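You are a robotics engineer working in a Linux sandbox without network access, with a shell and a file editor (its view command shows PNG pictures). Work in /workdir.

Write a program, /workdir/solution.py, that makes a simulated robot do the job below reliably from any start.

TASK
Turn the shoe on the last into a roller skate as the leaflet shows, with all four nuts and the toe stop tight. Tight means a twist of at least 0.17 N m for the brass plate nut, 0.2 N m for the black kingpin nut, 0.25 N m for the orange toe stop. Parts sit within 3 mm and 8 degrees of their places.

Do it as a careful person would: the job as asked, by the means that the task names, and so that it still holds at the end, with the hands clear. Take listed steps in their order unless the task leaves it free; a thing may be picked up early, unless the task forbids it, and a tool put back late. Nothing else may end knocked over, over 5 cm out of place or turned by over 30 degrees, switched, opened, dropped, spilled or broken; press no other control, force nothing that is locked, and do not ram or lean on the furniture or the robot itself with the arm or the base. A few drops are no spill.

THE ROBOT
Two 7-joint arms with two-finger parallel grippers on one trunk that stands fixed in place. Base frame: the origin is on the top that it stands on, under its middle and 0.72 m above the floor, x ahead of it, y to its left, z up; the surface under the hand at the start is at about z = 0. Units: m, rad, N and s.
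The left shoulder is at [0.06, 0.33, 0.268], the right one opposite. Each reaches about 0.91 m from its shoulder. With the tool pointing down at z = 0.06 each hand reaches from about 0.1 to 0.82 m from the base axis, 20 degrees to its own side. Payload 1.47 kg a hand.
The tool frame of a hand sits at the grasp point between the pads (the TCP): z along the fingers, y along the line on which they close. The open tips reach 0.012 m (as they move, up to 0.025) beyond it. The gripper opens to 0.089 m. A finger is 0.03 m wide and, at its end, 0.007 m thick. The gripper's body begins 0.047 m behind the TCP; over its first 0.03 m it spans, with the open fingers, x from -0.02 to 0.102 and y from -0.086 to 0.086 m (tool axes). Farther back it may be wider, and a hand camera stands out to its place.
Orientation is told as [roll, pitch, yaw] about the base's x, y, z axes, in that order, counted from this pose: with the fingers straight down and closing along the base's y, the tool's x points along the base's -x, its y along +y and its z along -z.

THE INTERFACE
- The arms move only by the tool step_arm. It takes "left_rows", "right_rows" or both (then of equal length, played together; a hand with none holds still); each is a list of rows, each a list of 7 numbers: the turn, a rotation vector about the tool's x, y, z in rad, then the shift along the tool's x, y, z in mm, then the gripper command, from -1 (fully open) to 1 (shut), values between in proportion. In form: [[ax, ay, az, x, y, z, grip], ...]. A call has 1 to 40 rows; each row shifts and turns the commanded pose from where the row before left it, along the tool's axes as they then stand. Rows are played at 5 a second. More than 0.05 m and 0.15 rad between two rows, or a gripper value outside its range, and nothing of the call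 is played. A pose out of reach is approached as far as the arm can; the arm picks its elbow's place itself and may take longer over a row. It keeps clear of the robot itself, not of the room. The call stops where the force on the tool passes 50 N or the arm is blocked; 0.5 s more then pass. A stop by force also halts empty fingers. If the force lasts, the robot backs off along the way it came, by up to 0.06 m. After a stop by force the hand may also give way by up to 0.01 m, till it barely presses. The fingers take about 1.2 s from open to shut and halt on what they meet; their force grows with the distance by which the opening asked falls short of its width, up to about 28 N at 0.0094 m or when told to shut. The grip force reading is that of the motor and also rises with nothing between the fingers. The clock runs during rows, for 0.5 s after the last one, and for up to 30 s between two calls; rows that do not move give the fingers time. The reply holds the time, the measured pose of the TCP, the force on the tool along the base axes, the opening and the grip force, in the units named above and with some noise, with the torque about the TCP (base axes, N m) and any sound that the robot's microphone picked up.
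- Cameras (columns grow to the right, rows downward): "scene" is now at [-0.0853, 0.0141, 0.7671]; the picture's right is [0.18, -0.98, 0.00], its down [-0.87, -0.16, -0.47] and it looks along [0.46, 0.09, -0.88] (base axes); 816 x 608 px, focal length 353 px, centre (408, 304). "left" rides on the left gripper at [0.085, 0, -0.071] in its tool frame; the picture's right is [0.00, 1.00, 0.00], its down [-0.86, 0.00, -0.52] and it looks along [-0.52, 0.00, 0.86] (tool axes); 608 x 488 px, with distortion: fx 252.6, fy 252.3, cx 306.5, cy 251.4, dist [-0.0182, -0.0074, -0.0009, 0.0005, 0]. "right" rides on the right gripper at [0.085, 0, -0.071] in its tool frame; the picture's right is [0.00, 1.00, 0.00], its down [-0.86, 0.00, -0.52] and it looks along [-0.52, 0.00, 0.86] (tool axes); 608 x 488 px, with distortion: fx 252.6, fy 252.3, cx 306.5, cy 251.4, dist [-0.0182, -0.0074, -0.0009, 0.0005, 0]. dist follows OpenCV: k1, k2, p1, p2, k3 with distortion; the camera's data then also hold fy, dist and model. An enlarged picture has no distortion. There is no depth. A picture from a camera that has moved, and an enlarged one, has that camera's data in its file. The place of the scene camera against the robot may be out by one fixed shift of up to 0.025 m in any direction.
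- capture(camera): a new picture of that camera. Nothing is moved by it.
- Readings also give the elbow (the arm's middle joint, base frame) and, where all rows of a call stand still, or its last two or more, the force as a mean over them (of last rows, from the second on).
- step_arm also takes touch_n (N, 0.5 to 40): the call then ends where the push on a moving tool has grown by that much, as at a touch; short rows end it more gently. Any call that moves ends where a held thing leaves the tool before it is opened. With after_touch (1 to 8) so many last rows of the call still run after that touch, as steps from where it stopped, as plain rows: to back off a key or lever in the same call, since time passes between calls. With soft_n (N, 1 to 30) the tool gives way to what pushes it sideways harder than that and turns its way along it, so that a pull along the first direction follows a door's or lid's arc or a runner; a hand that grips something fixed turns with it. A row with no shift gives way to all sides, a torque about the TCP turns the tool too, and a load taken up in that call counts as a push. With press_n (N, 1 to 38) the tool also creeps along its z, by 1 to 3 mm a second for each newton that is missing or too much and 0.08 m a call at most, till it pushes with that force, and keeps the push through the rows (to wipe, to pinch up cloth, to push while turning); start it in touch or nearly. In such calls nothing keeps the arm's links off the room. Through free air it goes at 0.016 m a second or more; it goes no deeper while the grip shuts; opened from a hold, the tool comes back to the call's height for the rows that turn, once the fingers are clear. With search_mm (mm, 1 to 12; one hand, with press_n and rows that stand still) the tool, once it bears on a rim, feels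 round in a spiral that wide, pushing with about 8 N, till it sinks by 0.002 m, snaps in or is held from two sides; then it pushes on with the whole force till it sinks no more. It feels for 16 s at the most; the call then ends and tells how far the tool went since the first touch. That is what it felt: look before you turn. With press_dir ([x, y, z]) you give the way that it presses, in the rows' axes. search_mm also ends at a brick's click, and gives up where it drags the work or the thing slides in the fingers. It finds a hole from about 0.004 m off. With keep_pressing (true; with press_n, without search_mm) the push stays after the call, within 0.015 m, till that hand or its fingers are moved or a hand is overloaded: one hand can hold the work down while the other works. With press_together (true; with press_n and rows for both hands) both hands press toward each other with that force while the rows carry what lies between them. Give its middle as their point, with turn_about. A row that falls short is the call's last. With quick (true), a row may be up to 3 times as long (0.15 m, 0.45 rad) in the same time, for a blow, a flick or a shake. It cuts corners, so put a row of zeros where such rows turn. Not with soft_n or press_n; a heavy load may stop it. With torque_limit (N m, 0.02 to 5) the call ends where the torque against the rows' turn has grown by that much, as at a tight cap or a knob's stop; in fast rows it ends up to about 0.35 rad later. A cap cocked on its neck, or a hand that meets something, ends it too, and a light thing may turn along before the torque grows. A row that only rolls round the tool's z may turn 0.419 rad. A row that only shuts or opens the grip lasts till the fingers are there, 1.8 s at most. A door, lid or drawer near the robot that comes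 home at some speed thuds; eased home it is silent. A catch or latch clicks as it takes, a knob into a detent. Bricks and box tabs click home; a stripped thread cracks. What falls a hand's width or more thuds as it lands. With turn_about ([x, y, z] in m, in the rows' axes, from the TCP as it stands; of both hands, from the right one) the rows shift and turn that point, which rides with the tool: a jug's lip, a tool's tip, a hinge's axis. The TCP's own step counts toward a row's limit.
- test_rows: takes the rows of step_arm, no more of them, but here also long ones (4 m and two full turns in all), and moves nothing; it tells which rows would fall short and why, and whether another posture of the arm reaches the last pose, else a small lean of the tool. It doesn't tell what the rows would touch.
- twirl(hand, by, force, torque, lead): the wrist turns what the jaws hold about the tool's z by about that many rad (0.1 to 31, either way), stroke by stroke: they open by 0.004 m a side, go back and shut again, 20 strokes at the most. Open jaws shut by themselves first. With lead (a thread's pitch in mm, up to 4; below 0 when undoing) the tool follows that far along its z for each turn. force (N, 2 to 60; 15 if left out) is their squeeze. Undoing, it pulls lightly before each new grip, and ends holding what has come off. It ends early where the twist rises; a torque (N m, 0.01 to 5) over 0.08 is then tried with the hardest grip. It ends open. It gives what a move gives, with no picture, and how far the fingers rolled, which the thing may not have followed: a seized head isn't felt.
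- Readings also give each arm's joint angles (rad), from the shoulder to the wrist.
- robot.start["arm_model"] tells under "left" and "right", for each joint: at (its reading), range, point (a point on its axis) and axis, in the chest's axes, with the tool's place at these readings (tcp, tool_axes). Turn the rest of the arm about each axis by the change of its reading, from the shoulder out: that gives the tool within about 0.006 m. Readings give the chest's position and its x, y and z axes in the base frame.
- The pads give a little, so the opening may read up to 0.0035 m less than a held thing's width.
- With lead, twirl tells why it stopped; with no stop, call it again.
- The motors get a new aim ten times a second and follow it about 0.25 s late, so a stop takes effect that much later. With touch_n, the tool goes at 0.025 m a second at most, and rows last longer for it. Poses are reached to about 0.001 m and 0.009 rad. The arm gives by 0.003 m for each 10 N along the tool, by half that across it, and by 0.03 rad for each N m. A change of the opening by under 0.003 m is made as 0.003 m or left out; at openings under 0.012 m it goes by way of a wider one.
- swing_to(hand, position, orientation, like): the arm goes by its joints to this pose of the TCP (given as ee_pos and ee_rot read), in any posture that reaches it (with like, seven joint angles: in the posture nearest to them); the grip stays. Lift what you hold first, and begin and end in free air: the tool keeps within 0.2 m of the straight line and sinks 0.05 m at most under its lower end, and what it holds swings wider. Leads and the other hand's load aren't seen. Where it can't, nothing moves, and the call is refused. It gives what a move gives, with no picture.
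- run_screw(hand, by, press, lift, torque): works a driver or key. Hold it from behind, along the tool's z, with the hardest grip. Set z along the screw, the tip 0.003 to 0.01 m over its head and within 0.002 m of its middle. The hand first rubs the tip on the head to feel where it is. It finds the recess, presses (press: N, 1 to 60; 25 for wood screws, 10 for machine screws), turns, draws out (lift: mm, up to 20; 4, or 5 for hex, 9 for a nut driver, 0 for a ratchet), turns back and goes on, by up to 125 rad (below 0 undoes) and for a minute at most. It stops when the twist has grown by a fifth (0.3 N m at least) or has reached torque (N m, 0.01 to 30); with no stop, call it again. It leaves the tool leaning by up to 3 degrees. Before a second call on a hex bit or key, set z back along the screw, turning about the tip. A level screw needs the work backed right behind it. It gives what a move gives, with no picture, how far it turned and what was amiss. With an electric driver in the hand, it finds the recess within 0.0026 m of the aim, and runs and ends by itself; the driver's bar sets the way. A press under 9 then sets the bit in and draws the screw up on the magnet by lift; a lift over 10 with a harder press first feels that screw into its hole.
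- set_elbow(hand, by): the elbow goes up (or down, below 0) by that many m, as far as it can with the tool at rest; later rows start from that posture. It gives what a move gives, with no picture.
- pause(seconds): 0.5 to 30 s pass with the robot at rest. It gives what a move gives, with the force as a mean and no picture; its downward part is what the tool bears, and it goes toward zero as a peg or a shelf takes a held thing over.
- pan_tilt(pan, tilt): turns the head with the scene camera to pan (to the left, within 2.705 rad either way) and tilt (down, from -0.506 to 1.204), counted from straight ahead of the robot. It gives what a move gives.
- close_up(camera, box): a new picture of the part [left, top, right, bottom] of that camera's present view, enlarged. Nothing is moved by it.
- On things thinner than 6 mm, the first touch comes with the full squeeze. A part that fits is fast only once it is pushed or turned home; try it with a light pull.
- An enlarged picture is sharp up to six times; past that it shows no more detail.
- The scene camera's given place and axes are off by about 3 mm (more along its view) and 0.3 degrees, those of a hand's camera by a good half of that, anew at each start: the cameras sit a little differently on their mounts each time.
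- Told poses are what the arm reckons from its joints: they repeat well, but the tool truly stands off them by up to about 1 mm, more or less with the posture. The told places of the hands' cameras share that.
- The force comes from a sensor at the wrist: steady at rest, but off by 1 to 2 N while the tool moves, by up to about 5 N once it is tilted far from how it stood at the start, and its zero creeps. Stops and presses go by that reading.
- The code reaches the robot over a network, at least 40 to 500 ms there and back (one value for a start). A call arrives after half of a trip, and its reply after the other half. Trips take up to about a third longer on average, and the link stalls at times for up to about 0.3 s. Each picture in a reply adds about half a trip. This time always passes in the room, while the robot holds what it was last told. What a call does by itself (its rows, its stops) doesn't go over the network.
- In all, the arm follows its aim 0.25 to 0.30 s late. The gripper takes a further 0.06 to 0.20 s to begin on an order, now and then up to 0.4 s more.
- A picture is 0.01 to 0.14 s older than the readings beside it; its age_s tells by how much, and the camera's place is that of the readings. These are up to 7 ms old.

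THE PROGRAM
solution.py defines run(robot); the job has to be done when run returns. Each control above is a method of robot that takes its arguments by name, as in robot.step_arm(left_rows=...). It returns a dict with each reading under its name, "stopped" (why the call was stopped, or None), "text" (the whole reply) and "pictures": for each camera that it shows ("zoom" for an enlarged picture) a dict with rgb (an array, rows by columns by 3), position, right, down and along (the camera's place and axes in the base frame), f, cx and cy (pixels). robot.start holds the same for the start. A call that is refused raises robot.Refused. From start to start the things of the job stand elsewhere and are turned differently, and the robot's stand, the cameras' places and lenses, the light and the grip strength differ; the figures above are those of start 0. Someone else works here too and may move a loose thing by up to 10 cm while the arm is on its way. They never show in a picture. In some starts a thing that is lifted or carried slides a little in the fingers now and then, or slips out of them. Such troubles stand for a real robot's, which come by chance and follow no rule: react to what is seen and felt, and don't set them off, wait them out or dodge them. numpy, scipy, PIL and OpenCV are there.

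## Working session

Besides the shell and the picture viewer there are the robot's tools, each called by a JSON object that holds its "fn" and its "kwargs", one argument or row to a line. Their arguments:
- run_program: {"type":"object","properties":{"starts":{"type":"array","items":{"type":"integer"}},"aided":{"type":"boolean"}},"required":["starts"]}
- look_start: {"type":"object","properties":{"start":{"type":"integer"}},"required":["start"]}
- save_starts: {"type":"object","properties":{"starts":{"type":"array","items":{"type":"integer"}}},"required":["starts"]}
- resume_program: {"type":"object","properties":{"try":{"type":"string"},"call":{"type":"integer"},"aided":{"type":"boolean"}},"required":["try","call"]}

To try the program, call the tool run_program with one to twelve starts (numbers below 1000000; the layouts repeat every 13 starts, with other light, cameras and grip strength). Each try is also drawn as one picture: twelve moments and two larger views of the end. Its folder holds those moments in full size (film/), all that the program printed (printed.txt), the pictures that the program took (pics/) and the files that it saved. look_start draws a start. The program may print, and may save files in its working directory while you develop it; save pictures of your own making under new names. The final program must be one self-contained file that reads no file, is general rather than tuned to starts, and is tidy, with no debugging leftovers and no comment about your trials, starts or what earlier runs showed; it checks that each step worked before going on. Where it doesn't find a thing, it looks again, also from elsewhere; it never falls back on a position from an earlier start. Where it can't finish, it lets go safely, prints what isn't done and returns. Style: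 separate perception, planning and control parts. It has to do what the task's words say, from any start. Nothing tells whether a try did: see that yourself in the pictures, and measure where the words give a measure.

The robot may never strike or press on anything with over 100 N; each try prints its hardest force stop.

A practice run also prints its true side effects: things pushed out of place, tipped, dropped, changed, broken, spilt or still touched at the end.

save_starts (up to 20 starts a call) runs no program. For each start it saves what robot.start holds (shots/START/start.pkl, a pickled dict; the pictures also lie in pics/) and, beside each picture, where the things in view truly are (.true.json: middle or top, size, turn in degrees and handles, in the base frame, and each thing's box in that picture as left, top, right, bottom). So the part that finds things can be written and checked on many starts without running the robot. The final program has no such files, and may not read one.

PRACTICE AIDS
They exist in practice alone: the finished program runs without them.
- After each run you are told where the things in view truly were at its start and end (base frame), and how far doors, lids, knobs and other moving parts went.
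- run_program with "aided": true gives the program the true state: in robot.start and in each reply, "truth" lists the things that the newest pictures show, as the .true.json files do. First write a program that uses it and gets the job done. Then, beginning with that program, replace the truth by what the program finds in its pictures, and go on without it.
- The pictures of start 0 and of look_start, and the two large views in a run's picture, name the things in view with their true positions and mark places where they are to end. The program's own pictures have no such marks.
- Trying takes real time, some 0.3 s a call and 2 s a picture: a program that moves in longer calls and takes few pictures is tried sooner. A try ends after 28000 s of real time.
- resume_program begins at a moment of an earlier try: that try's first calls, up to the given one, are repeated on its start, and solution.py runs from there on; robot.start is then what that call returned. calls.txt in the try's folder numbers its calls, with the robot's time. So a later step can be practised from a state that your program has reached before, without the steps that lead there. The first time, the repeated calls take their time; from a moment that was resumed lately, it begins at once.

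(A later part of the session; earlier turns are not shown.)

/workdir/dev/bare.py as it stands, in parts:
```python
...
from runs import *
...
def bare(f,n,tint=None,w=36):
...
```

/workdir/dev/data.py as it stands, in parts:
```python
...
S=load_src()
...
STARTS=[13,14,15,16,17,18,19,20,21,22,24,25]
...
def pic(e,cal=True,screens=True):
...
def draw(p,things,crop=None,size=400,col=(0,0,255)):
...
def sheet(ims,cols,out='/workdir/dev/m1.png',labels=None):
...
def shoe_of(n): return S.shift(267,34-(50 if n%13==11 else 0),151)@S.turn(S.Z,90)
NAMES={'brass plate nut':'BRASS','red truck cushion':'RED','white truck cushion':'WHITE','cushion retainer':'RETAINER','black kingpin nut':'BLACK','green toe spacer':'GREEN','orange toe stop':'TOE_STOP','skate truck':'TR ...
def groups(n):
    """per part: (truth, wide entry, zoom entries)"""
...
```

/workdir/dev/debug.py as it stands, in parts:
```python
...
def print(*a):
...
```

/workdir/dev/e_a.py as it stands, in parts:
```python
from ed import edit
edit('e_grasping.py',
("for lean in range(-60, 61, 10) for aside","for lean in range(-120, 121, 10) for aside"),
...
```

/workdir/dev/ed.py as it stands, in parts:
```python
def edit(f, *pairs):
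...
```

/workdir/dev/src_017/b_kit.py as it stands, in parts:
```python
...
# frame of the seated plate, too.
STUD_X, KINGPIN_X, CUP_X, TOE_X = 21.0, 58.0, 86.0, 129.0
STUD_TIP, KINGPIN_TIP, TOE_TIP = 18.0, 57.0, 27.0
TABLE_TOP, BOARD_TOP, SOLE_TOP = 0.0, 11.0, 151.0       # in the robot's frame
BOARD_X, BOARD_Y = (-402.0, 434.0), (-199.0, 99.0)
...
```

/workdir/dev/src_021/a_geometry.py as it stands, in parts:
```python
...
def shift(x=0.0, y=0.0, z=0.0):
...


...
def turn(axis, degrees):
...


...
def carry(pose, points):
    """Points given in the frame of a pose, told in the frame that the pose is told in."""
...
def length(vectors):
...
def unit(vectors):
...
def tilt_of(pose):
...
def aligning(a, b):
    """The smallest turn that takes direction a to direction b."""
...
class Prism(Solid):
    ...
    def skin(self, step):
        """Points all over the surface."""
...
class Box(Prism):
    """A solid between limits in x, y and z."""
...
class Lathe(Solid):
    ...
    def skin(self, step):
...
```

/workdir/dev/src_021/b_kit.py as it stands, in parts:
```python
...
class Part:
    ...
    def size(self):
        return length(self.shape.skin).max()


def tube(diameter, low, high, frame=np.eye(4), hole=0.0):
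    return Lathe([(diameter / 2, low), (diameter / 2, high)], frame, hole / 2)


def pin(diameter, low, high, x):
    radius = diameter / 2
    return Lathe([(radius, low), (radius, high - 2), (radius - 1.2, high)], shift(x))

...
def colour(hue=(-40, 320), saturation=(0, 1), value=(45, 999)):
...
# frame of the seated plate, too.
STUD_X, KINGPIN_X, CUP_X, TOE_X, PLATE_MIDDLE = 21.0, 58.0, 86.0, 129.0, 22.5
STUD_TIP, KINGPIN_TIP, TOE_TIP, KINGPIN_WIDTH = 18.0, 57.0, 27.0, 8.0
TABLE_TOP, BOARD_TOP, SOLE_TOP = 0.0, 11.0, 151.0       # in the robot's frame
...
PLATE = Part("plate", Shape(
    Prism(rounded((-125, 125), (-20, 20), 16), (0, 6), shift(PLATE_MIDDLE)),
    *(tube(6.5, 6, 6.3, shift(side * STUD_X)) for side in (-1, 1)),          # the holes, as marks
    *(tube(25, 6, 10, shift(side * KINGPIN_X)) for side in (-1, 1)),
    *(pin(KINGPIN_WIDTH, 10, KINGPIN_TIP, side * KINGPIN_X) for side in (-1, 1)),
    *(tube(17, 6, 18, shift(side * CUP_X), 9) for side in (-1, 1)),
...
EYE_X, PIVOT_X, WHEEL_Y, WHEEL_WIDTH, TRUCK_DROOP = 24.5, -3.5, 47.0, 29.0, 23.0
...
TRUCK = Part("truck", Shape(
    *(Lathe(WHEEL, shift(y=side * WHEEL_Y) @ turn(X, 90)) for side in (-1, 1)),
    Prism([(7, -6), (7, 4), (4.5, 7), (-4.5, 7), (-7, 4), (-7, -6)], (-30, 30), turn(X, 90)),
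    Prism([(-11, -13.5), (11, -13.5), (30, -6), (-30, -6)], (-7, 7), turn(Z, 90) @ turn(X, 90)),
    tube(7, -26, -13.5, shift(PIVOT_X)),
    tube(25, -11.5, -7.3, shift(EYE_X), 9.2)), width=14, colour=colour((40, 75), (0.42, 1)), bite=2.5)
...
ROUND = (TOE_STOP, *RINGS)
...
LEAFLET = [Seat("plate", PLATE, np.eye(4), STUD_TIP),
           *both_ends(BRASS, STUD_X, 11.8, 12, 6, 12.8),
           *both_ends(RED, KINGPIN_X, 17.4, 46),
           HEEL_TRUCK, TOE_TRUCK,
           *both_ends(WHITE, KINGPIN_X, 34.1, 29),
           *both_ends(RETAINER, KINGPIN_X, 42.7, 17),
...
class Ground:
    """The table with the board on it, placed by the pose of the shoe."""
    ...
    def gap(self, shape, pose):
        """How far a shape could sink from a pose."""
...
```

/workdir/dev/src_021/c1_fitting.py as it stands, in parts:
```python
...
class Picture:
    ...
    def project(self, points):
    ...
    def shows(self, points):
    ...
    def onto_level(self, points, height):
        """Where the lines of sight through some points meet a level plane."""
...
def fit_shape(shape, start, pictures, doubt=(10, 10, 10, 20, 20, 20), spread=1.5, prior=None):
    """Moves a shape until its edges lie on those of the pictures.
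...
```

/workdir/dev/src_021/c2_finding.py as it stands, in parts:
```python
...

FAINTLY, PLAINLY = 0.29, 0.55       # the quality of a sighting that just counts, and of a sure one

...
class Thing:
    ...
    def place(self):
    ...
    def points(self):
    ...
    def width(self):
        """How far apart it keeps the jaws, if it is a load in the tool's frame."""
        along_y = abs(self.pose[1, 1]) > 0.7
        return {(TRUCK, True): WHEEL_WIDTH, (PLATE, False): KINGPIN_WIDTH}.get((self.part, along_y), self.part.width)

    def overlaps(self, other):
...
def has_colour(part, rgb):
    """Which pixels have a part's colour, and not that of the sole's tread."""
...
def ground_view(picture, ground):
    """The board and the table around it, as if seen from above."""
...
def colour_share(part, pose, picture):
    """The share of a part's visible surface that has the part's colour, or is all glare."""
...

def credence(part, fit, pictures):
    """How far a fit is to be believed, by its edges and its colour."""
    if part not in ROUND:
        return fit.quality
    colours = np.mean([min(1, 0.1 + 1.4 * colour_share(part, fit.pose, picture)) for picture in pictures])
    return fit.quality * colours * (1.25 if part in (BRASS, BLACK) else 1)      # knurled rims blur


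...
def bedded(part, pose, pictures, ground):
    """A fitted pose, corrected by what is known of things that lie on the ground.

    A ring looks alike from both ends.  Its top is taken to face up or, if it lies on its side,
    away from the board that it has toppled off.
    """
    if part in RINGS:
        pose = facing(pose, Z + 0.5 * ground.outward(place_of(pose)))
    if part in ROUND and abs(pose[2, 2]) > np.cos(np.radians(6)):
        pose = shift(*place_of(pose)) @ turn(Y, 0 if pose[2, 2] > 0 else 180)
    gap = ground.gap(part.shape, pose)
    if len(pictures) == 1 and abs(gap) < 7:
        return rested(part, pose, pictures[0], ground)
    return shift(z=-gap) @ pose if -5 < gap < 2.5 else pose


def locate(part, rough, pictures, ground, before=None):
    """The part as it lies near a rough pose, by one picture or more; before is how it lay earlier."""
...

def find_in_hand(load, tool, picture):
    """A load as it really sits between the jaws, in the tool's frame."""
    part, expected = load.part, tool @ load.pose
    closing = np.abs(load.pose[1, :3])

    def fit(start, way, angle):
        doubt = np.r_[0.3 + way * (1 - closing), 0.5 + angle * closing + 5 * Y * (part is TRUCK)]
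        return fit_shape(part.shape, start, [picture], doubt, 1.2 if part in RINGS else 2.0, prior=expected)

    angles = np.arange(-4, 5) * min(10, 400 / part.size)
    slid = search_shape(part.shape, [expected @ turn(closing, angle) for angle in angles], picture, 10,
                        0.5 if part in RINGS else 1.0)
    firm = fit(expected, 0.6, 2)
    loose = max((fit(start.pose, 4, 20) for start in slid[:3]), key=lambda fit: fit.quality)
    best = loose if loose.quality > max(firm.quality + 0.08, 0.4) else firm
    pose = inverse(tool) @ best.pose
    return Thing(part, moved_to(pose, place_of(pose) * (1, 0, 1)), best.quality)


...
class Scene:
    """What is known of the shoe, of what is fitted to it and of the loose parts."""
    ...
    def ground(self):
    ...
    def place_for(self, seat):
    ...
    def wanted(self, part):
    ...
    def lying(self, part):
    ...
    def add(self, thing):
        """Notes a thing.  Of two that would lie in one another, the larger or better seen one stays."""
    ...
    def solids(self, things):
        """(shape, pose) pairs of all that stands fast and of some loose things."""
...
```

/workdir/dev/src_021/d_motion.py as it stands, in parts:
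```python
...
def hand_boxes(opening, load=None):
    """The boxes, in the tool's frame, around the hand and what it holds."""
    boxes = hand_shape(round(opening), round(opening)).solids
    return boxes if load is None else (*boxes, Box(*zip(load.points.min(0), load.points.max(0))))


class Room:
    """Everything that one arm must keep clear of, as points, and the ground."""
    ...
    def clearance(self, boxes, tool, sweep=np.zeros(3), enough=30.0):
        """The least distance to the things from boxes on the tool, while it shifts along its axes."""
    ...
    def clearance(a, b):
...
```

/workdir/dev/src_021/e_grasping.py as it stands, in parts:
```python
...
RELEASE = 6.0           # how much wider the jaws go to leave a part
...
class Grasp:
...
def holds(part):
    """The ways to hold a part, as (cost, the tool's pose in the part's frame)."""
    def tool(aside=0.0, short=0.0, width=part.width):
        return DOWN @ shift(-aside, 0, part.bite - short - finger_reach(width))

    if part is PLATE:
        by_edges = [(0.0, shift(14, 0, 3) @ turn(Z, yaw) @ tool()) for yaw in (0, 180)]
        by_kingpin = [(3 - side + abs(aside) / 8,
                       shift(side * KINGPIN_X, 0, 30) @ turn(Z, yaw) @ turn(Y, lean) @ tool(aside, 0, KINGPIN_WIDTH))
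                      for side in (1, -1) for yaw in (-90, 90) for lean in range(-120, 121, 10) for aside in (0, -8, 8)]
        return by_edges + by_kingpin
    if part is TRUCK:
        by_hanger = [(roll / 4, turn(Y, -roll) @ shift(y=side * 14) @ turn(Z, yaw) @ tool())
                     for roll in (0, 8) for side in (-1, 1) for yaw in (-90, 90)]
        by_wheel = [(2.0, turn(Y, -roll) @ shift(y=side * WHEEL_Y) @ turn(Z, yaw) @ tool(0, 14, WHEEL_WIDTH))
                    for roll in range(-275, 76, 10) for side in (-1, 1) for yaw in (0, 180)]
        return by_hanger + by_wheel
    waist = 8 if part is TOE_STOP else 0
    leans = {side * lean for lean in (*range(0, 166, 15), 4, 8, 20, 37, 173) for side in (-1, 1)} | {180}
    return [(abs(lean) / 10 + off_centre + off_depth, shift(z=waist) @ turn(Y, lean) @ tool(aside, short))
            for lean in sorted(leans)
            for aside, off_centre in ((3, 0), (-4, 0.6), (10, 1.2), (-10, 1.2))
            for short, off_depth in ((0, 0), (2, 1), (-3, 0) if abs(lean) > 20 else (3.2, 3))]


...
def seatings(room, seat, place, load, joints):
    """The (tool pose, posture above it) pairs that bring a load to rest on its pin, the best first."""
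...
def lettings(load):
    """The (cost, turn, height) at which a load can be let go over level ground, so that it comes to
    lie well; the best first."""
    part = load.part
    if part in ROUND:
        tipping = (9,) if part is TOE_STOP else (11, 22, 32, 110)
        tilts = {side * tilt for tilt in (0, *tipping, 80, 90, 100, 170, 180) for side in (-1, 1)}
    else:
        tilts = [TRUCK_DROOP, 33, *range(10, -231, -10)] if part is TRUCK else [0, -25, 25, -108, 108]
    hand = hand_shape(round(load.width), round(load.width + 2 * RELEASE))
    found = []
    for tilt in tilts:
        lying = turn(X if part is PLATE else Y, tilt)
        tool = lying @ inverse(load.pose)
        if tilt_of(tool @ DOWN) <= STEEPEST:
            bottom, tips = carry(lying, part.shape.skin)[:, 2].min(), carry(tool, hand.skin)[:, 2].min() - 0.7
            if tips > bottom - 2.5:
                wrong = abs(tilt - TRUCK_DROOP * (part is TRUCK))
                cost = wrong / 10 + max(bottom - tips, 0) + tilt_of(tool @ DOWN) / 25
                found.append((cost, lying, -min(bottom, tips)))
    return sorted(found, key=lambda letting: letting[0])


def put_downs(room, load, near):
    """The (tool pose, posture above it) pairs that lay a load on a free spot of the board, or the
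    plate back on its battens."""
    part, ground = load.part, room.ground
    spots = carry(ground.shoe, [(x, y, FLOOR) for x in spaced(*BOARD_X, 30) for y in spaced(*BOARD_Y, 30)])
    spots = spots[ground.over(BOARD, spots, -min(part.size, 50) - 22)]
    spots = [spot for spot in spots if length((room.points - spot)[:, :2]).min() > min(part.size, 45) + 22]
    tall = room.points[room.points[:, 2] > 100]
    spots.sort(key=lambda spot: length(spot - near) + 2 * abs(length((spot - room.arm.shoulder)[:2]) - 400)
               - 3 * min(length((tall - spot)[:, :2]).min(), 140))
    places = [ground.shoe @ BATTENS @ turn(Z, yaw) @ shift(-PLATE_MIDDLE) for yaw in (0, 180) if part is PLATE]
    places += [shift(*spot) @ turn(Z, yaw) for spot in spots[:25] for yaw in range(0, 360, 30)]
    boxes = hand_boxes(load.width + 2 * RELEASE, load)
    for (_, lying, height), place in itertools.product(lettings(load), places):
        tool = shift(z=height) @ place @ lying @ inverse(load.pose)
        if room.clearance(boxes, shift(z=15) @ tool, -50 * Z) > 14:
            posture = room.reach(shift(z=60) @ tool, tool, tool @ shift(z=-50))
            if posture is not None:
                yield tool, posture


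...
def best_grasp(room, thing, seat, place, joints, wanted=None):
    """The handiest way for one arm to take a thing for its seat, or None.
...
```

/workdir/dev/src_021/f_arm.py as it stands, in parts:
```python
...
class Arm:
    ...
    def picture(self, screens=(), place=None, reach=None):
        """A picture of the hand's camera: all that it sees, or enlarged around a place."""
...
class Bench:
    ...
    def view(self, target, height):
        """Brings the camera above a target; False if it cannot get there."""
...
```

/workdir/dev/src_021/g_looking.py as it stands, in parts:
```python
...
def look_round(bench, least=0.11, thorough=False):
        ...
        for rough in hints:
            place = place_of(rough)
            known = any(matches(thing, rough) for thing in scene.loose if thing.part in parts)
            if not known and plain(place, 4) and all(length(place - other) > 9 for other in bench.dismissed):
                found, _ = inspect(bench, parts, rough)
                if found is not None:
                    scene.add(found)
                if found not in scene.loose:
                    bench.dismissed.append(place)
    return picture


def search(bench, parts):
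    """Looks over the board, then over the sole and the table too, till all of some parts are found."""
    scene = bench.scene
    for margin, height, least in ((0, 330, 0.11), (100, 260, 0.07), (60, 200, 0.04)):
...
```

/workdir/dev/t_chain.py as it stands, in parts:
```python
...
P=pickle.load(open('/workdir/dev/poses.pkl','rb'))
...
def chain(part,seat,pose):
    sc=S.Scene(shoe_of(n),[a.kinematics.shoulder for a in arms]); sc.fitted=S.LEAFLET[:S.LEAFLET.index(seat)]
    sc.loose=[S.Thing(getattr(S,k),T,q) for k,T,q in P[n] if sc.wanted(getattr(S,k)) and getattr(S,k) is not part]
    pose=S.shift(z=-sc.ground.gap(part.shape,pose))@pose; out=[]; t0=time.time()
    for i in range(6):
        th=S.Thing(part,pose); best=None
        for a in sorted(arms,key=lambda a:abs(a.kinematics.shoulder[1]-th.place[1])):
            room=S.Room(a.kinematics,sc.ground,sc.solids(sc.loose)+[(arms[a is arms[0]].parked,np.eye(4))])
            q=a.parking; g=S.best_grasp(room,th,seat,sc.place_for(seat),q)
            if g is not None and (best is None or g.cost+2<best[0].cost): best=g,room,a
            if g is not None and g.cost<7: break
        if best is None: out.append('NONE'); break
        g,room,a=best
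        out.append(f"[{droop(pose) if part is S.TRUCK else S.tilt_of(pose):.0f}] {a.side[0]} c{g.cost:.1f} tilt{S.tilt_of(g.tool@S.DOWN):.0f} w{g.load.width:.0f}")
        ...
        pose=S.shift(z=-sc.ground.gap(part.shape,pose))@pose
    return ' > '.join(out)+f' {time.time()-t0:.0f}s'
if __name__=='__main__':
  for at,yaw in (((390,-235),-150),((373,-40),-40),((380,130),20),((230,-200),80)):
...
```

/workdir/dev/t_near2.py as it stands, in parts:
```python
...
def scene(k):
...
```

View /workdir/dev/m1.png

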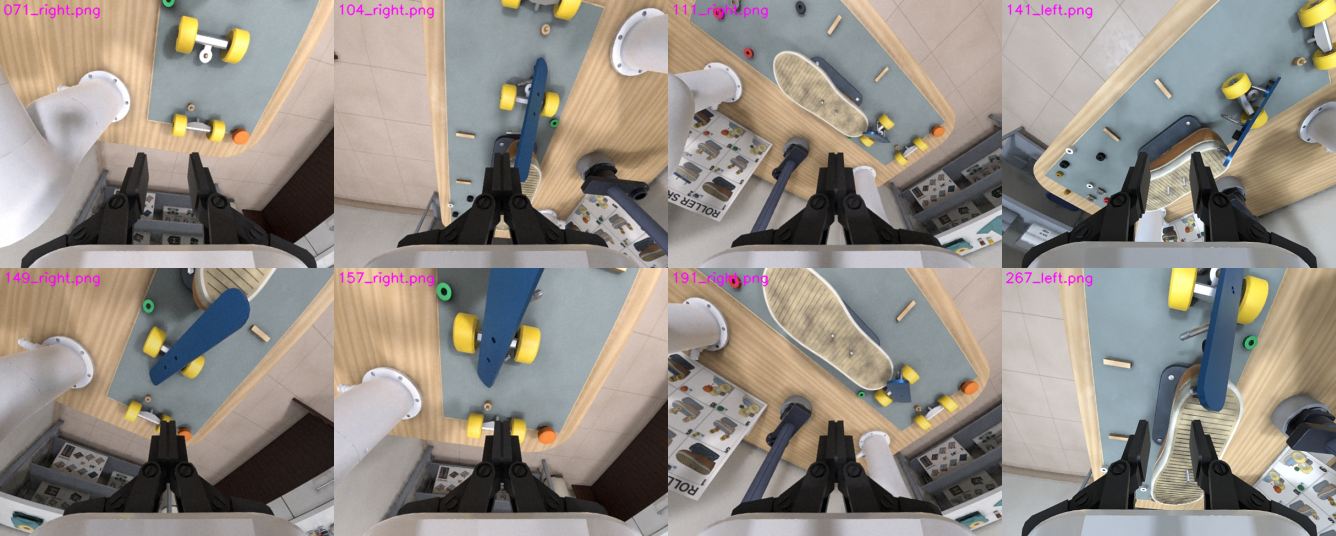

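```bash
cd /workdir/dev; export OMP_NUM_THREADS=1; cat /tmp/map8.txt; grep -n "^def \|^class " ../src/a_geometry.py | tr '\n' ';' | cut -c1-1200; cat > e1.py <<'EOF'
from ed import edit
edit('c2_finding.py',
("""def find_in_hand(load, tool, picture):
""",
'''def leaning_plates(patch, picture):
    """For each roll of the plate, the pose whose outline best covers a patch of a top view.

    The patch's ends tell on which lines of sight the plate's own ends lie, but not how far off.
    """
    def misfit(pose):
        outline = cv2.convexHull(np.float32(picture.onto_level(carry(pose, slab), patch[0, 2])[:, :2]))
        return 1 - 2 * cv2.intersectConvexConvex(outline, hull)[0] / (cv2.contourArea(outline) + cv2.contourArea(hull))

    slab, hull = PLATE.shape.solids[0].skin(8) - PLATE_CORE, cv2.convexHull(np.float32(patch[:, :2]))
    along = patch @ np.linalg.svd(patch - patch.mean(0), full_matrices=False)[2][0]
    sights = unit([patch[way * along > (way * along).max() - 6].mean(0) - picture.eye for way in (-1, 1)])
    poses = []
    for ratio in np.geomspace(0.45, 2.2, 45):
        ends = sights * [[1], [ratio]]
        ends = picture.eye + ends * (PLATE_LENGTH - 4) / length(ends[1] - ends[0])
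        if ends[:, 2].min() > TABLE_TOP - 20:
            poses.append(shift(*ends.mean(0)) @ aligning(X, ends[1] - ends[0]))
    return [min((pose @ turn(X, roll) for pose in poses), key=misfit) for roll in range(0, 180, 15) if poses]


def find_leaning_plate(picture, view):
    """The plate, however it leans on other things, by the largest patch of its colour; or None."""
    mask = cv2.morphologyEx(np.uint8(has_colour(PLATE, view.rgb) & view.shown), cv2.MORPH_OPEN, np.ones((3, 3)))
    labels = cv2.connectedComponents(mask)[1]
    areas = np.bincount(labels[view.searched & (mask > 0)], minlength=1)
    if areas.max() * view.pixel ** 2 < 2000:
        return None
    fits = [fit_shape(PLATE.shape, pose @ turn(Z, yaw) @ turn(X, roll) @ shift(*-PLATE_CORE), [picture], spread=5)
            for pose in leaning_plates(view.points[labels == areas.argmax()], picture)
            for yaw in (0, 180) for roll in (0, 180)]
    return max((Thing(PLATE, fit.pose, 0.9 * fit.quality) for fit in fits if fit.quality > PLAINLY),
               key=lambda thing: thing.quality, default=None)


def find_in_hand(load, tool, picture):
'''),
("""    gap = ground.gap(part.shape, pose)
    if len(pictures) == 1""","""    gap = np.inf if part is PLATE and abs(pose[2, 0]) > 0.2 else ground.gap(part.shape, pose)
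    if len(pictures) == 1"""))
edit('b_kit.py',
("""STUD_X, KINGPIN_X, CUP_X, TOE_X, PLATE_MIDDLE = 21.0, 58.0, 86.0, 129.0, 22.5
""","""STUD_X, KINGPIN_X, CUP_X, TOE_X = 21.0, 58.0, 86.0, 129.0
PLATE_MIDDLE, PLATE_LENGTH, PLATE_THICKNESS = np.array([22.5, 0.0, 3.0]), 250.0, 6.0
"""),
("(0, 6), shift(PLATE_MIDDLE)),","(-3, 3), shift(*PLATE_MIDDLE)),"))
edit('e_grasping.py',("shift(-PLATE_MIDDLE)","shift(-PLATE_MIDDLE[0])"))
EOF
python3 e1.py; sed -i 's/PLATE_CORE/PLATE_MIDDLE/g' ../src/c2_finding.py; cat > t_lean.py <<'EOF'
from bare import *
ims=[];L=[]
g=S.Ground(shoe_of(93))
for k in ['104_right', '111_right', '141_left', '149_right', '157_right', '191_right', '267_left', '302_left', '367_left', '464_right', '520_right', '543_left', '551_left', '558_left', '564_right', '572_right']:
    p=bare(f'/workdir/runs/021_start93/pics/{k}.png',93,w=10); t=time.time()
    th=S.find_leaning_plate(p,S.ground_view(p,g))
    if th is None: print(k,None,'%.1fs'%(time.time()-t)); continue
    T=th.pose; print(k,S.carry(T,(22.5,0,28.5)),'x',T[:3,0].round(2).tolist(),'z',T[:3,2].round(2).tolist(),'q %.2f'%th.quality,'%.1fs'%(time.time()-t))
    ims.append(draw(p,[(S.PLATE.shape,T)],1.2,330)); L.append(k)
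sheet(ims,4,labels=L)
EOF
python3 t_lean.py
```

```text
     -120-105 -90 -80  30 150 165 180 195 210
178     4r  4r 15r 15r  8l 20l 20l 20l 20l  4l
190     4r 15r 15r 20r  -  45l 20l 30l 30l  4l
205     8r 15r 20r 60r  #  60l 37l 37l 45l 37l
18:class Trouble(Exception):;30:def shift(x=0.0, y=0.0, z=0.0):;36:def spin(vector):;43:def turn(axis, degrees):;47:def rotation_vector(pose):;51:def inverse(pose):;55:def carry(pose, points):;60:def place_of(pose):;64:def moved_to(pose, place):;70:def length(vectors):;74:def unit(vectors):;79:def angle_between(a, b):;83:def tilt_of(pose):;87:def heading_of(pose):;91:def aligning(a, b):;99:def facing(pose, way):;104:def gap_between(a, b):;109:def spaced(low, high, step):;115:class Solid:;134:class Prism(Solid):;174:class Box(Prism):;185:class Lathe(Solid):;232:class Shape:;268:def screened(points, eye, screens):;
104_right [ 287.4 -156.8   86.6] x [0.11, 0.72, 0.69] z [0.66, 0.47, -0.59] q 0.60 6.1s
111_right None 0.1s
141_left [ 287.  -155.8   84. ] x [0.12, 0.72, 0.68] z [0.65, 0.46, -0.6] q 0.63 7.1s
149_right [ 284.9 -154.9   84.5] x [0.11, 0.73, 0.67] z [0.59, 0.49, -0.64] q 0.65 6.8s
157_right None 0.2s
191_right None 0.2s
267_left [ 211.5 -102.8  -26.4] x [0.21, -0.98, -0.08] z [-0.4, -0.01, -0.92] q 0.58 7.6s
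302_left [ 344.  -172.1   48.9] x [0.89, 0.45, -0.1] z [0.22, -0.61, -0.76] q 0.55 6.8s
367_left None 0.1s
464_right None 0.1s
520_right [ 287.1 -148.7   90. ] x [0.11, 0.78, 0.62] z [0.64, 0.42, -0.64] q 0.56 6.9s
543_left [ 270.3 -116.8   96.9] x [0.76, -0.31, 0.56] z [0.64, 0.46, -0.61] q 0.60 8.9s
551_left None 0.2s
558_left [ 287.7 -156.2   84.8] x [0.1, 0.72, 0.68] z [0.68, 0.45, -0.58] q 0.67 8.9s
564_right None 8.7s
572_right [ 286.  -155.6   86.8] x [0.11, 0.73, 0.68] z [0.66, 0.46, -0.6] q 0.58 8.6s
```

```bash
cd /workdir/dev; export OMP_NUM_THREADS=1; cat > e1.py <<'EOF'
from ed import edit
edit('c2_finding.py',
('''def credence(part, fit, pictures):
    """How far a fit is to be believed, by its edges and its colour."""
    if part not in ROUND:
        return fit.quality
''','''def agreement(pose, picture):
    """From 0 to 1: how well the plate's outline and its colour in a picture cover one another."""
    coloured = has_colour(PLATE, picture.rgb[::2, ::2])
    body = carry(pose, PLATE.shape.skin[PLATE.shape.skin[:, 2] < 12])
    outline = cv2.fillConvexPoly(np.zeros(coloured.shape), cv2.convexHull(np.int32(picture.project(body) / 2)), 1)
    covered = np.sum(coloured * outline) / max(np.sum(coloured * cv2.dilate(outline, np.ones((45, 45)))), 1)
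    return covered * colour_share(PLATE, pose, picture)


def credence(part, fit, pictures):
    """How far a fit is to be believed, by its edges and its colour."""
    if part is PLATE:
        return fit.quality * np.mean([np.interp(agreement(fit.pose, picture), (0.3, 0.85), (0.6, 1.2))
                                      for picture in pictures])
    if part is TRUCK:
        return fit.quality
'''),
('''    return max((Thing(PLATE, fit.pose, 0.9 * fit.quality) for fit in fits if fit.quality > PLAINLY),
               key=lambda thing: thing.quality, default=None)
''','''    beyond_ends = PLATE_MIDDLE + np.outer((-1, 1), (PLATE_LENGTH / 2 + 12) * X)
    things = [Thing(PLATE, fit.pose, credence(PLATE, fit, [picture])) for fit in fits
              if fit.quality > 0.45 and picture.shows(carry(fit.pose, beyond_ends)).all()]
    return max((thing for thing in things if thing.quality > PLAINLY and thing.points[:, 2].min() > TABLE_TOP - 8),
               key=lambda thing: thing.quality, default=None)
'''))
EOF
python3 e1.py; sed -i "s/'q %.2f'%th.quality,/'q %.2f a %.2f'%(th.quality,S.agreement(T,p)),/" t_lean.py; python3 t_lean.py; cat /tmp/map8.txt; cat t_ph.py | head -30
```

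```text
104_right None 4.2s
111_right None 0.1s
141_left None 5.0s
149_right [ 284.9 -154.9   84.5] x [0.11, 0.73, 0.67] z [0.59, 0.49, -0.64] q 0.79 a 0.74 5.3s
157_right None 0.1s
191_right None 0.1s
267_left None 4.6s
302_left [ 344.  -172.1   48.9] x [0.89, 0.45, -0.1] z [0.22, -0.61, -0.76] q 0.58 a 0.63 5.1s
367_left None 0.1s
464_right None 0.1s
520_right None 4.3s
543_left None 5.3s
551_left None 0.1s
558_left [ 287.7 -156.2   84.8] x [0.1, 0.72, 0.68] z [0.68, 0.45, -0.58] q 0.80 a 0.73 5.3s
564_right None 4.9s
572_right None 4.7s
     -120-105 -90 -80  30 150 165 180 195 210
178     4r  4r 15r 15r  8l 20l 20l 20l 20l  4l
190     4r 15r 15r 20r  -  45l 20l 30l 30l  4l
205     8r 15r 20r 60r  #  60l 37l 37l 45l 37l
225    20r 30r 60r  -   #   -   -  60l 37l 37l
245    20r 30r  -   #   #   -   -  60l 37l 30l
267    20r 37r  -   #   #   -   -  60l 37l 30l
290    20r 30r 60r  #   #   -  60v 60l 37l 30l
310    15r 20r 30r 60r  #  60l 37l 37l 30l 20l
330     8r 15r 20r 20r  #  37l 30l 20l 20l 15l
343     4r 15r 15r 20r 15l 20l 20l 20l 15l  4l
white cushion at the toe 180s
import glob,re,sys,collections,numpy as np
D=collections.defaultdict(list)
for f in sorted(sum((glob.glob(f'/workdir/runs/{a}_start*/log.txt') for a in sys.argv[1:]),[])):
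    for l in open(f):
        m=re.match(r'\[(\d+) \d+\] identify \d at \[(.*?)\] x(\d) -> (.*?) \[(.*?)\] tilt (\d+) hd \S+ q (\S+) ?(?:ERR \[(.*?)\])?',l)
        if m:
            p=np.array(m[5].split(),float); e=np.linalg.norm(np.array(m[8].split(),float)) if m[8] else 999
            D[m[4],'high' if p[2]>100 else 'low','true' if e<12 else 'FALSE'].append((float(m[7]),f[-10:-8],int(m[1]),p.round().astype(int).tolist(),int(m[6])))
for k in sorted(D):
    v=D[k]; q=np.array([x[0] for x in v]); print(k,len(v),np.percentile(q,[0,5,50,90,100]).round(2),sorted(v)[::-1][:3] if k[2]=='FALSE' or k[1]=='high' else '')
```

```bash
cd /workdir/dev; export OMP_NUM_THREADS=1; cat > e1.py <<'EOF'
from ed import edit
edit('c2_finding.py',
("thing.quality > PLAINLY and thing.points","thing.quality > SURELY and thing.points"),
("FAINTLY, PLAINLY = 0.29, 0.55       # the quality of a sighting that just counts, and of a sure one",
 "FAINTLY, PLAINLY, SURELY = 0.29, 0.55, 0.65         # the quality of a sighting"))
edit('g_looking.py',
("""                    bench.dismissed.append(place)
    return picture
""","""                    bench.dismissed.append(place)
    if scene.wanted(PLATE) and all(thing.quality < SURELY for thing in scene.lying(PLATE)):
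        leaning = find_leaning_plate(picture, on_ground)
        if leaning is not None:
            scene.add(leaning)
    return picture
"""))
EOF
python3 e1.py; cat > t_ag.py <<'EOF'
from runs import *
import multiprocessing as mp
def one(n):
    g=S.Ground(shoe_of(n)); out=[]
    for t,w,zs in groups(n):
        if NAMES[t['name']]!='PLATE': continue
        rough=S.shift(*np.array(t['centre'])*1000)@S.turn(S.Z,t['yaw'])@S.shift(-22.5)
        for e in zs:
            th=S.locate(S.PLATE,rough,[pic(e)],g); out.append('%.2f/%.2f'%(th.quality,S.agreement(th.pose,pic(e))))
        p=pic(w); th=S.find_leaning_plate(p,S.ground_view(p,g))
        out.append('None' if th is None else f'{th.quality:.2f} {S.carry(th.pose,(22.5,0,28.5))-np.array(t["centre"])*1000} {S.tilt_of(th.pose):.0f}')
    return n,out
with mp.Pool(2) as p:
    for r in p.imap(one,STARTS): print(r)
EOF
python3 t_ag.py; sed -n 180,232p ../src/a_geometry.py | head -10; grep -h "find_on_pin plate" ../runs/020_start*/log.txt | cut -c1-150 | head -20
```

```text
(13, ['0.99/0.89', '0.93/0.88', 'None'])
(14, ['0.98/0.93', '0.91/0.89', 'None'])
(15, ['1.01/0.92', '0.94/0.88', 'None'])
(16, ['1.00/0.87', '0.92/0.87', '1.00 [-0.5 -0.4  0.2] 0'])
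(17, ['0.85/0.70', '0.83/0.75', 'None'])
(18, ['1.04/0.92', '0.96/0.89', 'None'])
(19, ['1.01/0.89', '0.94/0.89', 'None'])
(20, ['1.04/0.92', '0.94/0.88', 'None'])
(21, ['1.06/0.87', '0.98/0.89', '1.05 [-0.9 -0.9  0.5] 0'])
(22, ['1.01/0.93', '0.91/0.88', 'None'])
(24, ['1.06/0.91', '0.98/0.89', 'None'])
(25, ['1.02/0.91', '0.97/0.88', 'None'])

    def holds(self, points):
        return ((points > self.low) & (points < self.high)).all(-1)


class Lathe(Solid):
    """A solid turned about the z axis, from (radius, height) pairs, bottom to top."""

    def __init__(self, profile, frame=np.eye(4), bore=0.0):
        super().__init__(frame)
[177 292] find_on_pin plate [ 0.4  0.3 -0.1] [-0.  -0.3 -0.4] q 0.83 ERR [-0.1 -1.5  0.5] true tilt 0 yaw 90.0 cpu 0.7
[156 226] find_on_pin plate [ 0.8 -0.2 -0.2] [ 0.3 -0.2 -0.1] q 0.89 ERR [ 0.5 -0.8  0.4] true tilt 0 yaw 90.0 cpu 0.8
[85 139] find_on_pin plate [ 0.3 -0.   1.2] [-1.   0.8 -0.4] q 0.15 ERR [-148.3   51.8  134.4] true tilt 3 yaw 73.0 cpu 0.8
[87 144] find_on_pin plate [0.  0.1 8. ] [-0.  -1.1  0.7] q 0.18 ERR [-148.3   50.6  141.9] true tilt 3 yaw 73.0 cpu 0.8
[113 198] find_on_pin plate [ 0.5 -0.   0.1] [-0.2 -0.1  0.2] q 0.83 ERR [-0.2 -1.5  0.7] true tilt 0 yaw 90.0 cpu 0.8
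[84 129] find_on_pin plate [ 0.5 -0.9 -0.3] [-0.1 -0.4  0. ] q 0.87 ERR [ 0.1 -0.8  0.4] true tilt 0 yaw 90.0 cpu 0.9
[88 162] find_on_pin plate [ 0.8  0.3 -0.1] [ 0.2 -0.2 -0.2] q 0.88 ERR [-0.7 -2.1  0.5] true tilt 0 yaw 90.0 cpu 0.9
[84 154] find_on_pin plate [-0.2  0.2 15.2] [-0.4  0.6 -1. ] q 0.15 ERR [-152.9   47.4  148.5] true tilt 3 yaw 78.0 cpu 0.8
[86 156] find_on_pin plate [-0.1 -0.2  8.6] [ 0.5 -0.4 -0.2] q 0.15 ERR [-152.3   47.   142.3] true tilt 3 yaw 78.0 cpu 0.8
[88 162] find_on_pin plate [0.1 0.  8.6] [-0.  -0.9  0.3] q 0.19 ERR [-153.    47.   142.4] true tilt 3 yaw 78.0 cpu 0.8
[120 229] find_on_pin plate [-0.3 -0.1 -0.1] [ 0.2 -0.2  0.4] q 0.87 ERR [ 0.2 -1.1  0.5] true tilt 0 yaw 90.0 cpu 0.8
[97 187] find_on_pin plate [-0.5 -0.4 -0.3] [ 0.1  0.3 -0.1] q 0.86 ERR [ 0.4 -0.7  0.1] true tilt 0 yaw 90.0 cpu 0.8
[88 141] find_on_pin plate [ 0.4  0.5 -0.4] [ 0.4 -0.2 -0. ] q 0.87 ERR [-0.1 -0.6  0.2] true tilt 0 yaw 90.0 cpu 0.9
[83 130] find_on_pin plate [ 0.6  0.4 -0.3] [ 0.1 -0.1 -0.1] q 0.84 ERR [-1.  -0.7  0.2] true tilt 0 yaw 90.0 cpu 0.9
[77 135] find_on_pin plate [ 0.7 -0.3  0.9] [ 0.6 -0.   0.1] q 0.17 ERR [-143.6   32.   131.4] true tilt 0 yaw 80.0 cpu 0.8
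[79 138] find_on_pin plate [0.5 0.2 2.6] [ 0.4 -0.4 -0.7] q 0.20 ERR [-144.    31.5  133.3] true tilt 0 yaw 80.0 cpu 0.8
[81 143] find_on_pin plate [ 0.1 -0.2  9.2] [ 1.3  1.3 -0.4] q 0.18 ERR [-143.2   32.   139.1] true tilt 0 yaw 80.0 cpu 0.9
[103 193] find_on_pin plate [ 0.2 -0.2  1.5] [ 0.9 -1.2 -0.1] q 0.15 ERR [155.5  17.9 150.5] true tilt 3 yaw 90.0 cpu 0.8
[105 195] find_on_pin plate [ 0.2 -0.1  2.1] [ 0.3 -1.3 -0.1] q 0.19 ERR [153.2  17.8 153.1] true tilt 0 yaw 90.0 cpu 0.8
[107 201] find_on_pin plate [ 0.1 -0.1  8.7] [ 1.2 -1.3 -0.1] q 0.19 ERR [153.6  17.7 159.7] true tilt 0 yaw 90.0 cpu 0.8
```

```bash
cd /workdir/dev; export OMP_NUM_THREADS=1; cat > e1.py <<'EOF'
from ed import edit
edit('c2_finding.py',
("""        along_y = abs(self.pose[1, 1]) > 0.7
        return {(TRUCK, True): WHEEL_WIDTH, (PLATE, False): KINGPIN_WIDTH}.get((self.part, along_y), self.part.width)
""","""        widths = {(TRUCK, "y"): WHEEL_WIDTH, (PLATE, "x"): KINGPIN_WIDTH, (PLATE, "z"): PLATE_THICKNESS}
        return widths.get((self.part, "xyz"[np.argmax(np.abs(self.pose[1, :3]))]), self.part.width)
"""))
edit('e_grasping.py',
("""        return by_edges + by_kingpin
""","""        by_faces = [(1 + abs(lean) / 30 + abs(x - 14) / 30, shift(x, side * 10, 3) @ turn(X, -side * 90) @ turn(Z, yaw)
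                     @ turn(Y, lean) @ tool(0, 0, PLATE_THICKNESS))
                    for side in (1, -1) for yaw in (0, 180) for x in (14, -14) for lean in range(-45, 46, 15)]
        from_behind = [(2 + abs(lean) / 30 + abs(x - 14) / 20,
                        shift(x, 0, 3) @ turn(Z, yaw) @ turn(Y, 180 + lean) @ tool(0, -6))
                       for yaw in (0, 180) for x in (14, -25, 55) for lean in range(-45, 46, 15)]
        return by_edges + by_kingpin + by_faces + from_behind
"""),
("""    else:
        tilts = [TRUCK_DROOP, 33, *range(10, -231, -10)] if part is TRUCK else [0, -25, 25, -108, 108]
""","""    elif part is PLATE:
        tilts = {side * tilt for tilt in (0, 25, 33, 42, 108, 125, 140) for side in (-1, 1)}
    else:
        tilts = [TRUCK_DROOP, 33, *range(10, -231, -10)]
"""))
EOF
python3 e1.py; cat > t_pchain.py <<'EOF'
from t_chain import *
import multiprocessing as mp
def roll(T): return np.degrees(np.arctan2(T[2,1],T[2,2]))
def pchain(n,pose):
    part,seat=S.PLATE,S.LEAFLET[0]
    sc=S.Scene(shoe_of(n),[a.kinematics.shoulder for a in arms])
    sc.loose=[S.Thing(getattr(S,k),T,q) for k,T,q in P[n] if k!='PLATE']
    out=[]; t0=time.time()
    for i in range(5):
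        th=S.Thing(part,pose); best=None
        for a in sorted(arms,key=lambda a:abs(a.kinematics.shoulder[1]-th.place[1])):
            room=S.Room(a.kinematics,sc.ground,sc.solids(sc.loose)+[(arms[a is arms[0]].parked,np.eye(4))])
            g=S.best_grasp(room,th,seat,sc.place_for(seat),a.parking)
            if g is not None and (best is None or g.cost+2<best[0].cost): best=g,room,a
            if g is not None and g.cost<7: break
        if best is None: out.append('NONE'); break
        g,room,a=best
        out.append(f"[{roll(pose):.0f}] {a.side[0]} c{g.cost:.1f} tilt{S.tilt_of(g.tool@S.DOWN):.0f} w{g.load.width:.0f}")
        if next(S.seatings(room,seat,sc.place_for(seat),g.load,a.parking),None): out.append('direct'); break
        p=next(S.put_downs(room,g.load,th.place),None)
        if p is None: out.append('STUCK'); break
        pose=p[0]@g.load.pose; r=roll(pose); out[-1]+=f' let{r:.0f}@{pose[0,3]:.0f},{pose[1,3]:.0f}'
        pose=pose@S.turn(S.X,(0 if abs(r)<70 else 112*np.sign(r))-r)
        pose=S.shift(z=-sc.ground.gap(part.shape,pose))@pose
    return ' > '.join(out)+f' {time.time()-t0:.0f}s'
def one(a): return f'{a[0]} {a[2]} '+pchain(*a[:2])
if __name__=='__main__':
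    x=S.unit(np.array([.11,.72,.69])); z=np.array([.66,.46,-.59]); z=S.unit(z-x*(x@z)); T=np.eye(4); T[:3,:3]=np.c_[x,np.cross(z,x),z]; T[:3,3]=np.array([287.7,-156.5,85])-T[:3,:3]@(22.5,0,28.5)
    jobs=[(15,T,'93')]
    g=S.Ground(shoe_of(13))
    for n in (13,16):
      for at,yaw,pitch,r in (((400,40),90,0,112),((400,40),90,0,-112),((400,40),-80,0,180),((380,50),180,35,0),((380,50),180,35,180),((380,50),170,35,90),((380,0),150,30,-130),((270,250),-90,38,20),((270,250),-90,38,160)):
        pose=S.shift(*at,100)@S.turn(S.Z,yaw)@S.turn(S.Y,-pitch)@S.turn(S.X,r)@S.shift(-22.5); pts=S.carry(pose,S.PLATE.shape.skin)
        pose=S.shift(z=(11-pts[:,2].min()) if pitch else -g.gap(S.PLATE.shape,pose))@pose
        jobs.append((n,pose,(at,yaw,pitch,r)))
    with mp.Pool(2) as p:
        for r in p.imap(one,jobs): print(r,flush=True)
EOF
timeout 560 python3 t_pchain.py
```

```text
15 93 [144] r c16.6 tilt54 w6 let108@392,-234 > [112] r c13.0 tilt32 w8 let25@392,-264 > [0] r c1.3 tilt0 w40 > direct 2s
13 ((400, 40), 90, 0, 112) [112] l c13.2 tilt42 w8 let25@392,304 > [0] l c1.3 tilt0 w40 > direct 1s
13 ((400, 40), 90, 0, -112) [-112] l c19.0 tilt8 w8 let-108@392,304 > [-112] l c13.1 tilt32 w8 let-25@392,304 > [-0] l c1.3 tilt0 w40 > direct 2s
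13 ((400, 40), -80, 0, 180) [180] l c23.1 tilt0 w40 let140@392,334 > [112] l c13.1 tilt32 w8 let25@392,334 > [0] l c1.3 tilt0 w40 > direct 1s
13 ((380, 50), 180, 35, 0) [0] l c1.6 tilt35 w40 > direct 0s
13 ((380, 50), 180, 35, 180) [180] l c24.2 tilt35 w40 let140@392,334 > [112] l c13.1 tilt32 w8 let25@392,334 > [0] l c1.3 tilt0 w40 > direct 1s
13 ((380, 50), 170, 35, 90) [90] l c12.5 tilt58 w8 let0@392,304 > [0] l c1.3 tilt0 w40 > direct 1s
13 ((380, 0), 150, 30, -130) [-130] r c15.8 tilt48 w6 let-42@412,22 > [-0] l c0.5 tilt0 w40 > direct 1s
13 ((270, 250), -90, 38, 20) [20] l c10.7 tilt39 w8 let-0@392,304 > [-0] l c1.3 tilt0 w40 > direct 1s
13 ((270, 250), -90, 38, 160) [160] l c25.0 tilt42 w40 let140@392,334 > [112] l c13.1 tilt32 w8 let25@392,334 > [0] l c1.3 tilt0 w40 > direct 1s
16 ((400, 40), 90, 0, 112) [112] l c13.2 tilt42 w8 let25@332,274 > [0] l c1.3 tilt0 w40 > direct 1s
16 ((400, 40), 90, 0, -112) [-112] l c19.0 tilt8 w8 let-125@332,274 > [-112] l c12.9 tilt32 w8 let-25@332,274 > [-0] l c1.4 tilt0 w40 > direct 2s
16 ((400, 40), -80, 0, 180) [180] l c23.1 tilt0 w40 let140@302,274 > [112] l c20.8 tilt8 w8 let140@332,244 > [112] l c12.9 tilt32 w8 let25@332,274 > [0] l c1.3 tilt0 w40 > direct 3s
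16 ((380, 50), 180, 35, 0) [0] l c1.6 tilt35 w40 > direct 0s
16 ((380, 50), 180, 35, 180) [180] l c24.2 tilt35 w40 let140@302,274 > [112] l c20.8 tilt8 w8 let140@332,244 > [112] l c12.9 tilt32 w8 let25@332,274 > [0] l c1.3 tilt0 w40 > direct 3s
16 ((380, 50), 170, 35, 90) [90] l c12.5 tilt58 w8 let0@332,274 > [0] l c1.3 tilt0 w40 > direct 1s
16 ((380, 0), 150, 30, -130) [-130] r c15.8 tilt48 w6 let-42@412,22 > [-0] l c0.5 tilt0 w40 > direct 1s
16 ((270, 250), -90, 38, 20) [20] l c10.7 tilt39 w8 let-0@332,274 > [-0] l c1.3 tilt0 w40 > direct 1s
16 ((270, 250), -90, 38, 160) [160] l c25.0 tilt42 w40 let140@302,274 > [112] l c20.8 tilt8 w8 let140@332,244 > [112] l c12.9 tilt32 w8 let25@332,274 > [0] l c1.3 tilt0 w40 > direct 3s
```

```bash
cd /workdir/dev; export OMP_NUM_THREADS=1; sed -n 115,133p ../src/a_geometry.py; sed -n 232,250p ../src/a_geometry.py; cat > e1.py <<'EOF'
from ed import edit
edit('b_kit.py',
("""        return length(self.shape.skin).max()
""","""        return length(self.shape.skin).max()

    @cached_property
    def boxes(self):
        return [box_around(solid.skin(3)) for solid in self.shape.solids]


def box_around(points):
    return Box(*zip(points.min(0), points.max(0)))
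"""))
edit('d_motion.py',("(*boxes, Box(*zip(load.points.min(0), load.points.max(0))))","(*boxes, box_around(load.points))"))
edit('e_grasping.py',
("""    boxes = hand_boxes(load.width + 2 * RELEASE, load)
""","""    hand = hand_boxes(load.width + 2 * RELEASE)
"""),
("""        if room.clearance(boxes, shift(z=15) @ tool, -50 * Z) > 14:
""","""        over = shift(z=15) @ tool
        if room.clearance(part.boxes, over @ load.pose) > 14 and room.clearance(hand, over, -50 * Z) > 14:
"""),
("by_kingpin = [(3 - side","by_kingpin = [(5 - side"),
("by_faces = [(1 + abs(lean)","by_faces = [(abs(lean)"))
EOF
python3 e1.py; timeout 560 python3 t_pchain.py | head -10
```

```text
class Solid:
    """A solid in a frame of its own.

    Its edges are told as rows of a point, the tangent and the normals of the two faces that meet.
    """

    def __init__(self, frame):
        self.frame, self.back = frame, inverse(frame)

    def placed(self, rows):
        rows = np.reshape(rows, (-1, 4, 3)) @ self.frame[:3, :3].T
        rows[:, 0] += self.frame[:3, 3]
        return rows

    def limbs(self, eye, step):
        """The edges along which round faces turn away from an eye."""
        return self.placed([])


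class Shape:
    """Solids that make up one rigid thing; step is the spacing of the points along its edges."""

    def __init__(self, *solids, step=2.0):
        self.solids, self.step = solids, step

    def holds(self, points):
        inside = ((points > self.skin.min(0) - 1) & (points < self.skin.max(0) + 1)).all(-1)
        inside[inside] = np.any([solid.holds(points[inside]) for solid in self.solids], axis=0)
        return inside

    @cached_property
    def skin(self):
        return np.concatenate([solid.skin(2 * self.step) for solid in self.solids])

    @cached_property
    def creases(self):
        rows = np.concatenate([solid.creases(self.step) for solid in self.solids])
        points, _, first, second = rows.transpose(1, 0, 2)
15 93 [144] r c15.6 tilt54 w6 let42@412,67 > [-0] l c0.5 tilt0 w40 > direct 1s
13 ((400, 40), 90, 0, 112) [112] l c13.4 tilt22 w6 let42@412,67 > [0] l c0.5 tilt0 w40 > direct 1s
13 ((400, 40), 90, 0, -112) [-112] l c21.0 tilt8 w8 let-108@412,22 > [-112] l c21.0 tilt8 w8 let-108@412,22 > [-112] l c21.0 tilt8 w8 let-108@412,22 > [-112] l c21.0 tilt8 w8 let-108@412,22 > [-112] l c21.0 tilt8 w8 let-108@412,22 3s
13 ((400, 40), -80, 0, 180) [180] l c23.1 tilt0 w40 let140@412,67 > [112] l c20.5 tilt2 w8 let108@392,304 > [112] l c13.4 tilt22 w6 let42@412,67 > [0] l c0.5 tilt0 w40 > direct 2s
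13 ((380, 50), 180, 35, 0) [0] l c1.6 tilt35 w40 > direct 0s
13 ((380, 50), 180, 35, 180) [180] l c24.2 tilt35 w40 let140@412,67 > [112] l c20.5 tilt2 w8 let108@392,304 > [112] l c13.4 tilt22 w6 let42@412,67 > [0] l c0.5 tilt0 w40 > direct 2s
13 ((380, 50), 170, 35, 90) [90] l c12.7 tilt35 w6 let42@412,67 > [0] l c0.5 tilt0 w40 > direct 1s
13 ((380, 0), 150, 30, -130) [-130] r c14.8 tilt48 w6 let-42@412,22 > [-0] l c0.5 tilt0 w40 > direct 1s
13 ((270, 250), -90, 38, 20) [20] l c12.7 tilt39 w8 let-0@412,67 > [-0] l c0.5 tilt0 w40 > direct 1s
13 ((270, 250), -90, 38, 160) [160] l c25.0 tilt42 w40 let140@412,67 > [112] l c20.5 tilt2 w8 let108@392,304 > [112] l c13.4 tilt22 w6 let42@412,67 > [0] l c0.5 tilt0 w40 > direct 2sTraceback (most recent call last):
  File "/workdir/dev/t_pchain.py", line 37, in <module>
    for r in p.imap(one,jobs): print(r,flush=True)
                               ~~~~~^^^^^^^^^^^^^^
BrokenPipeError: [Errno 32] Broken pipe
Exception ignored on flushing sys.stdout:
BrokenPipeError: [Errno 32] Broken pipe
```

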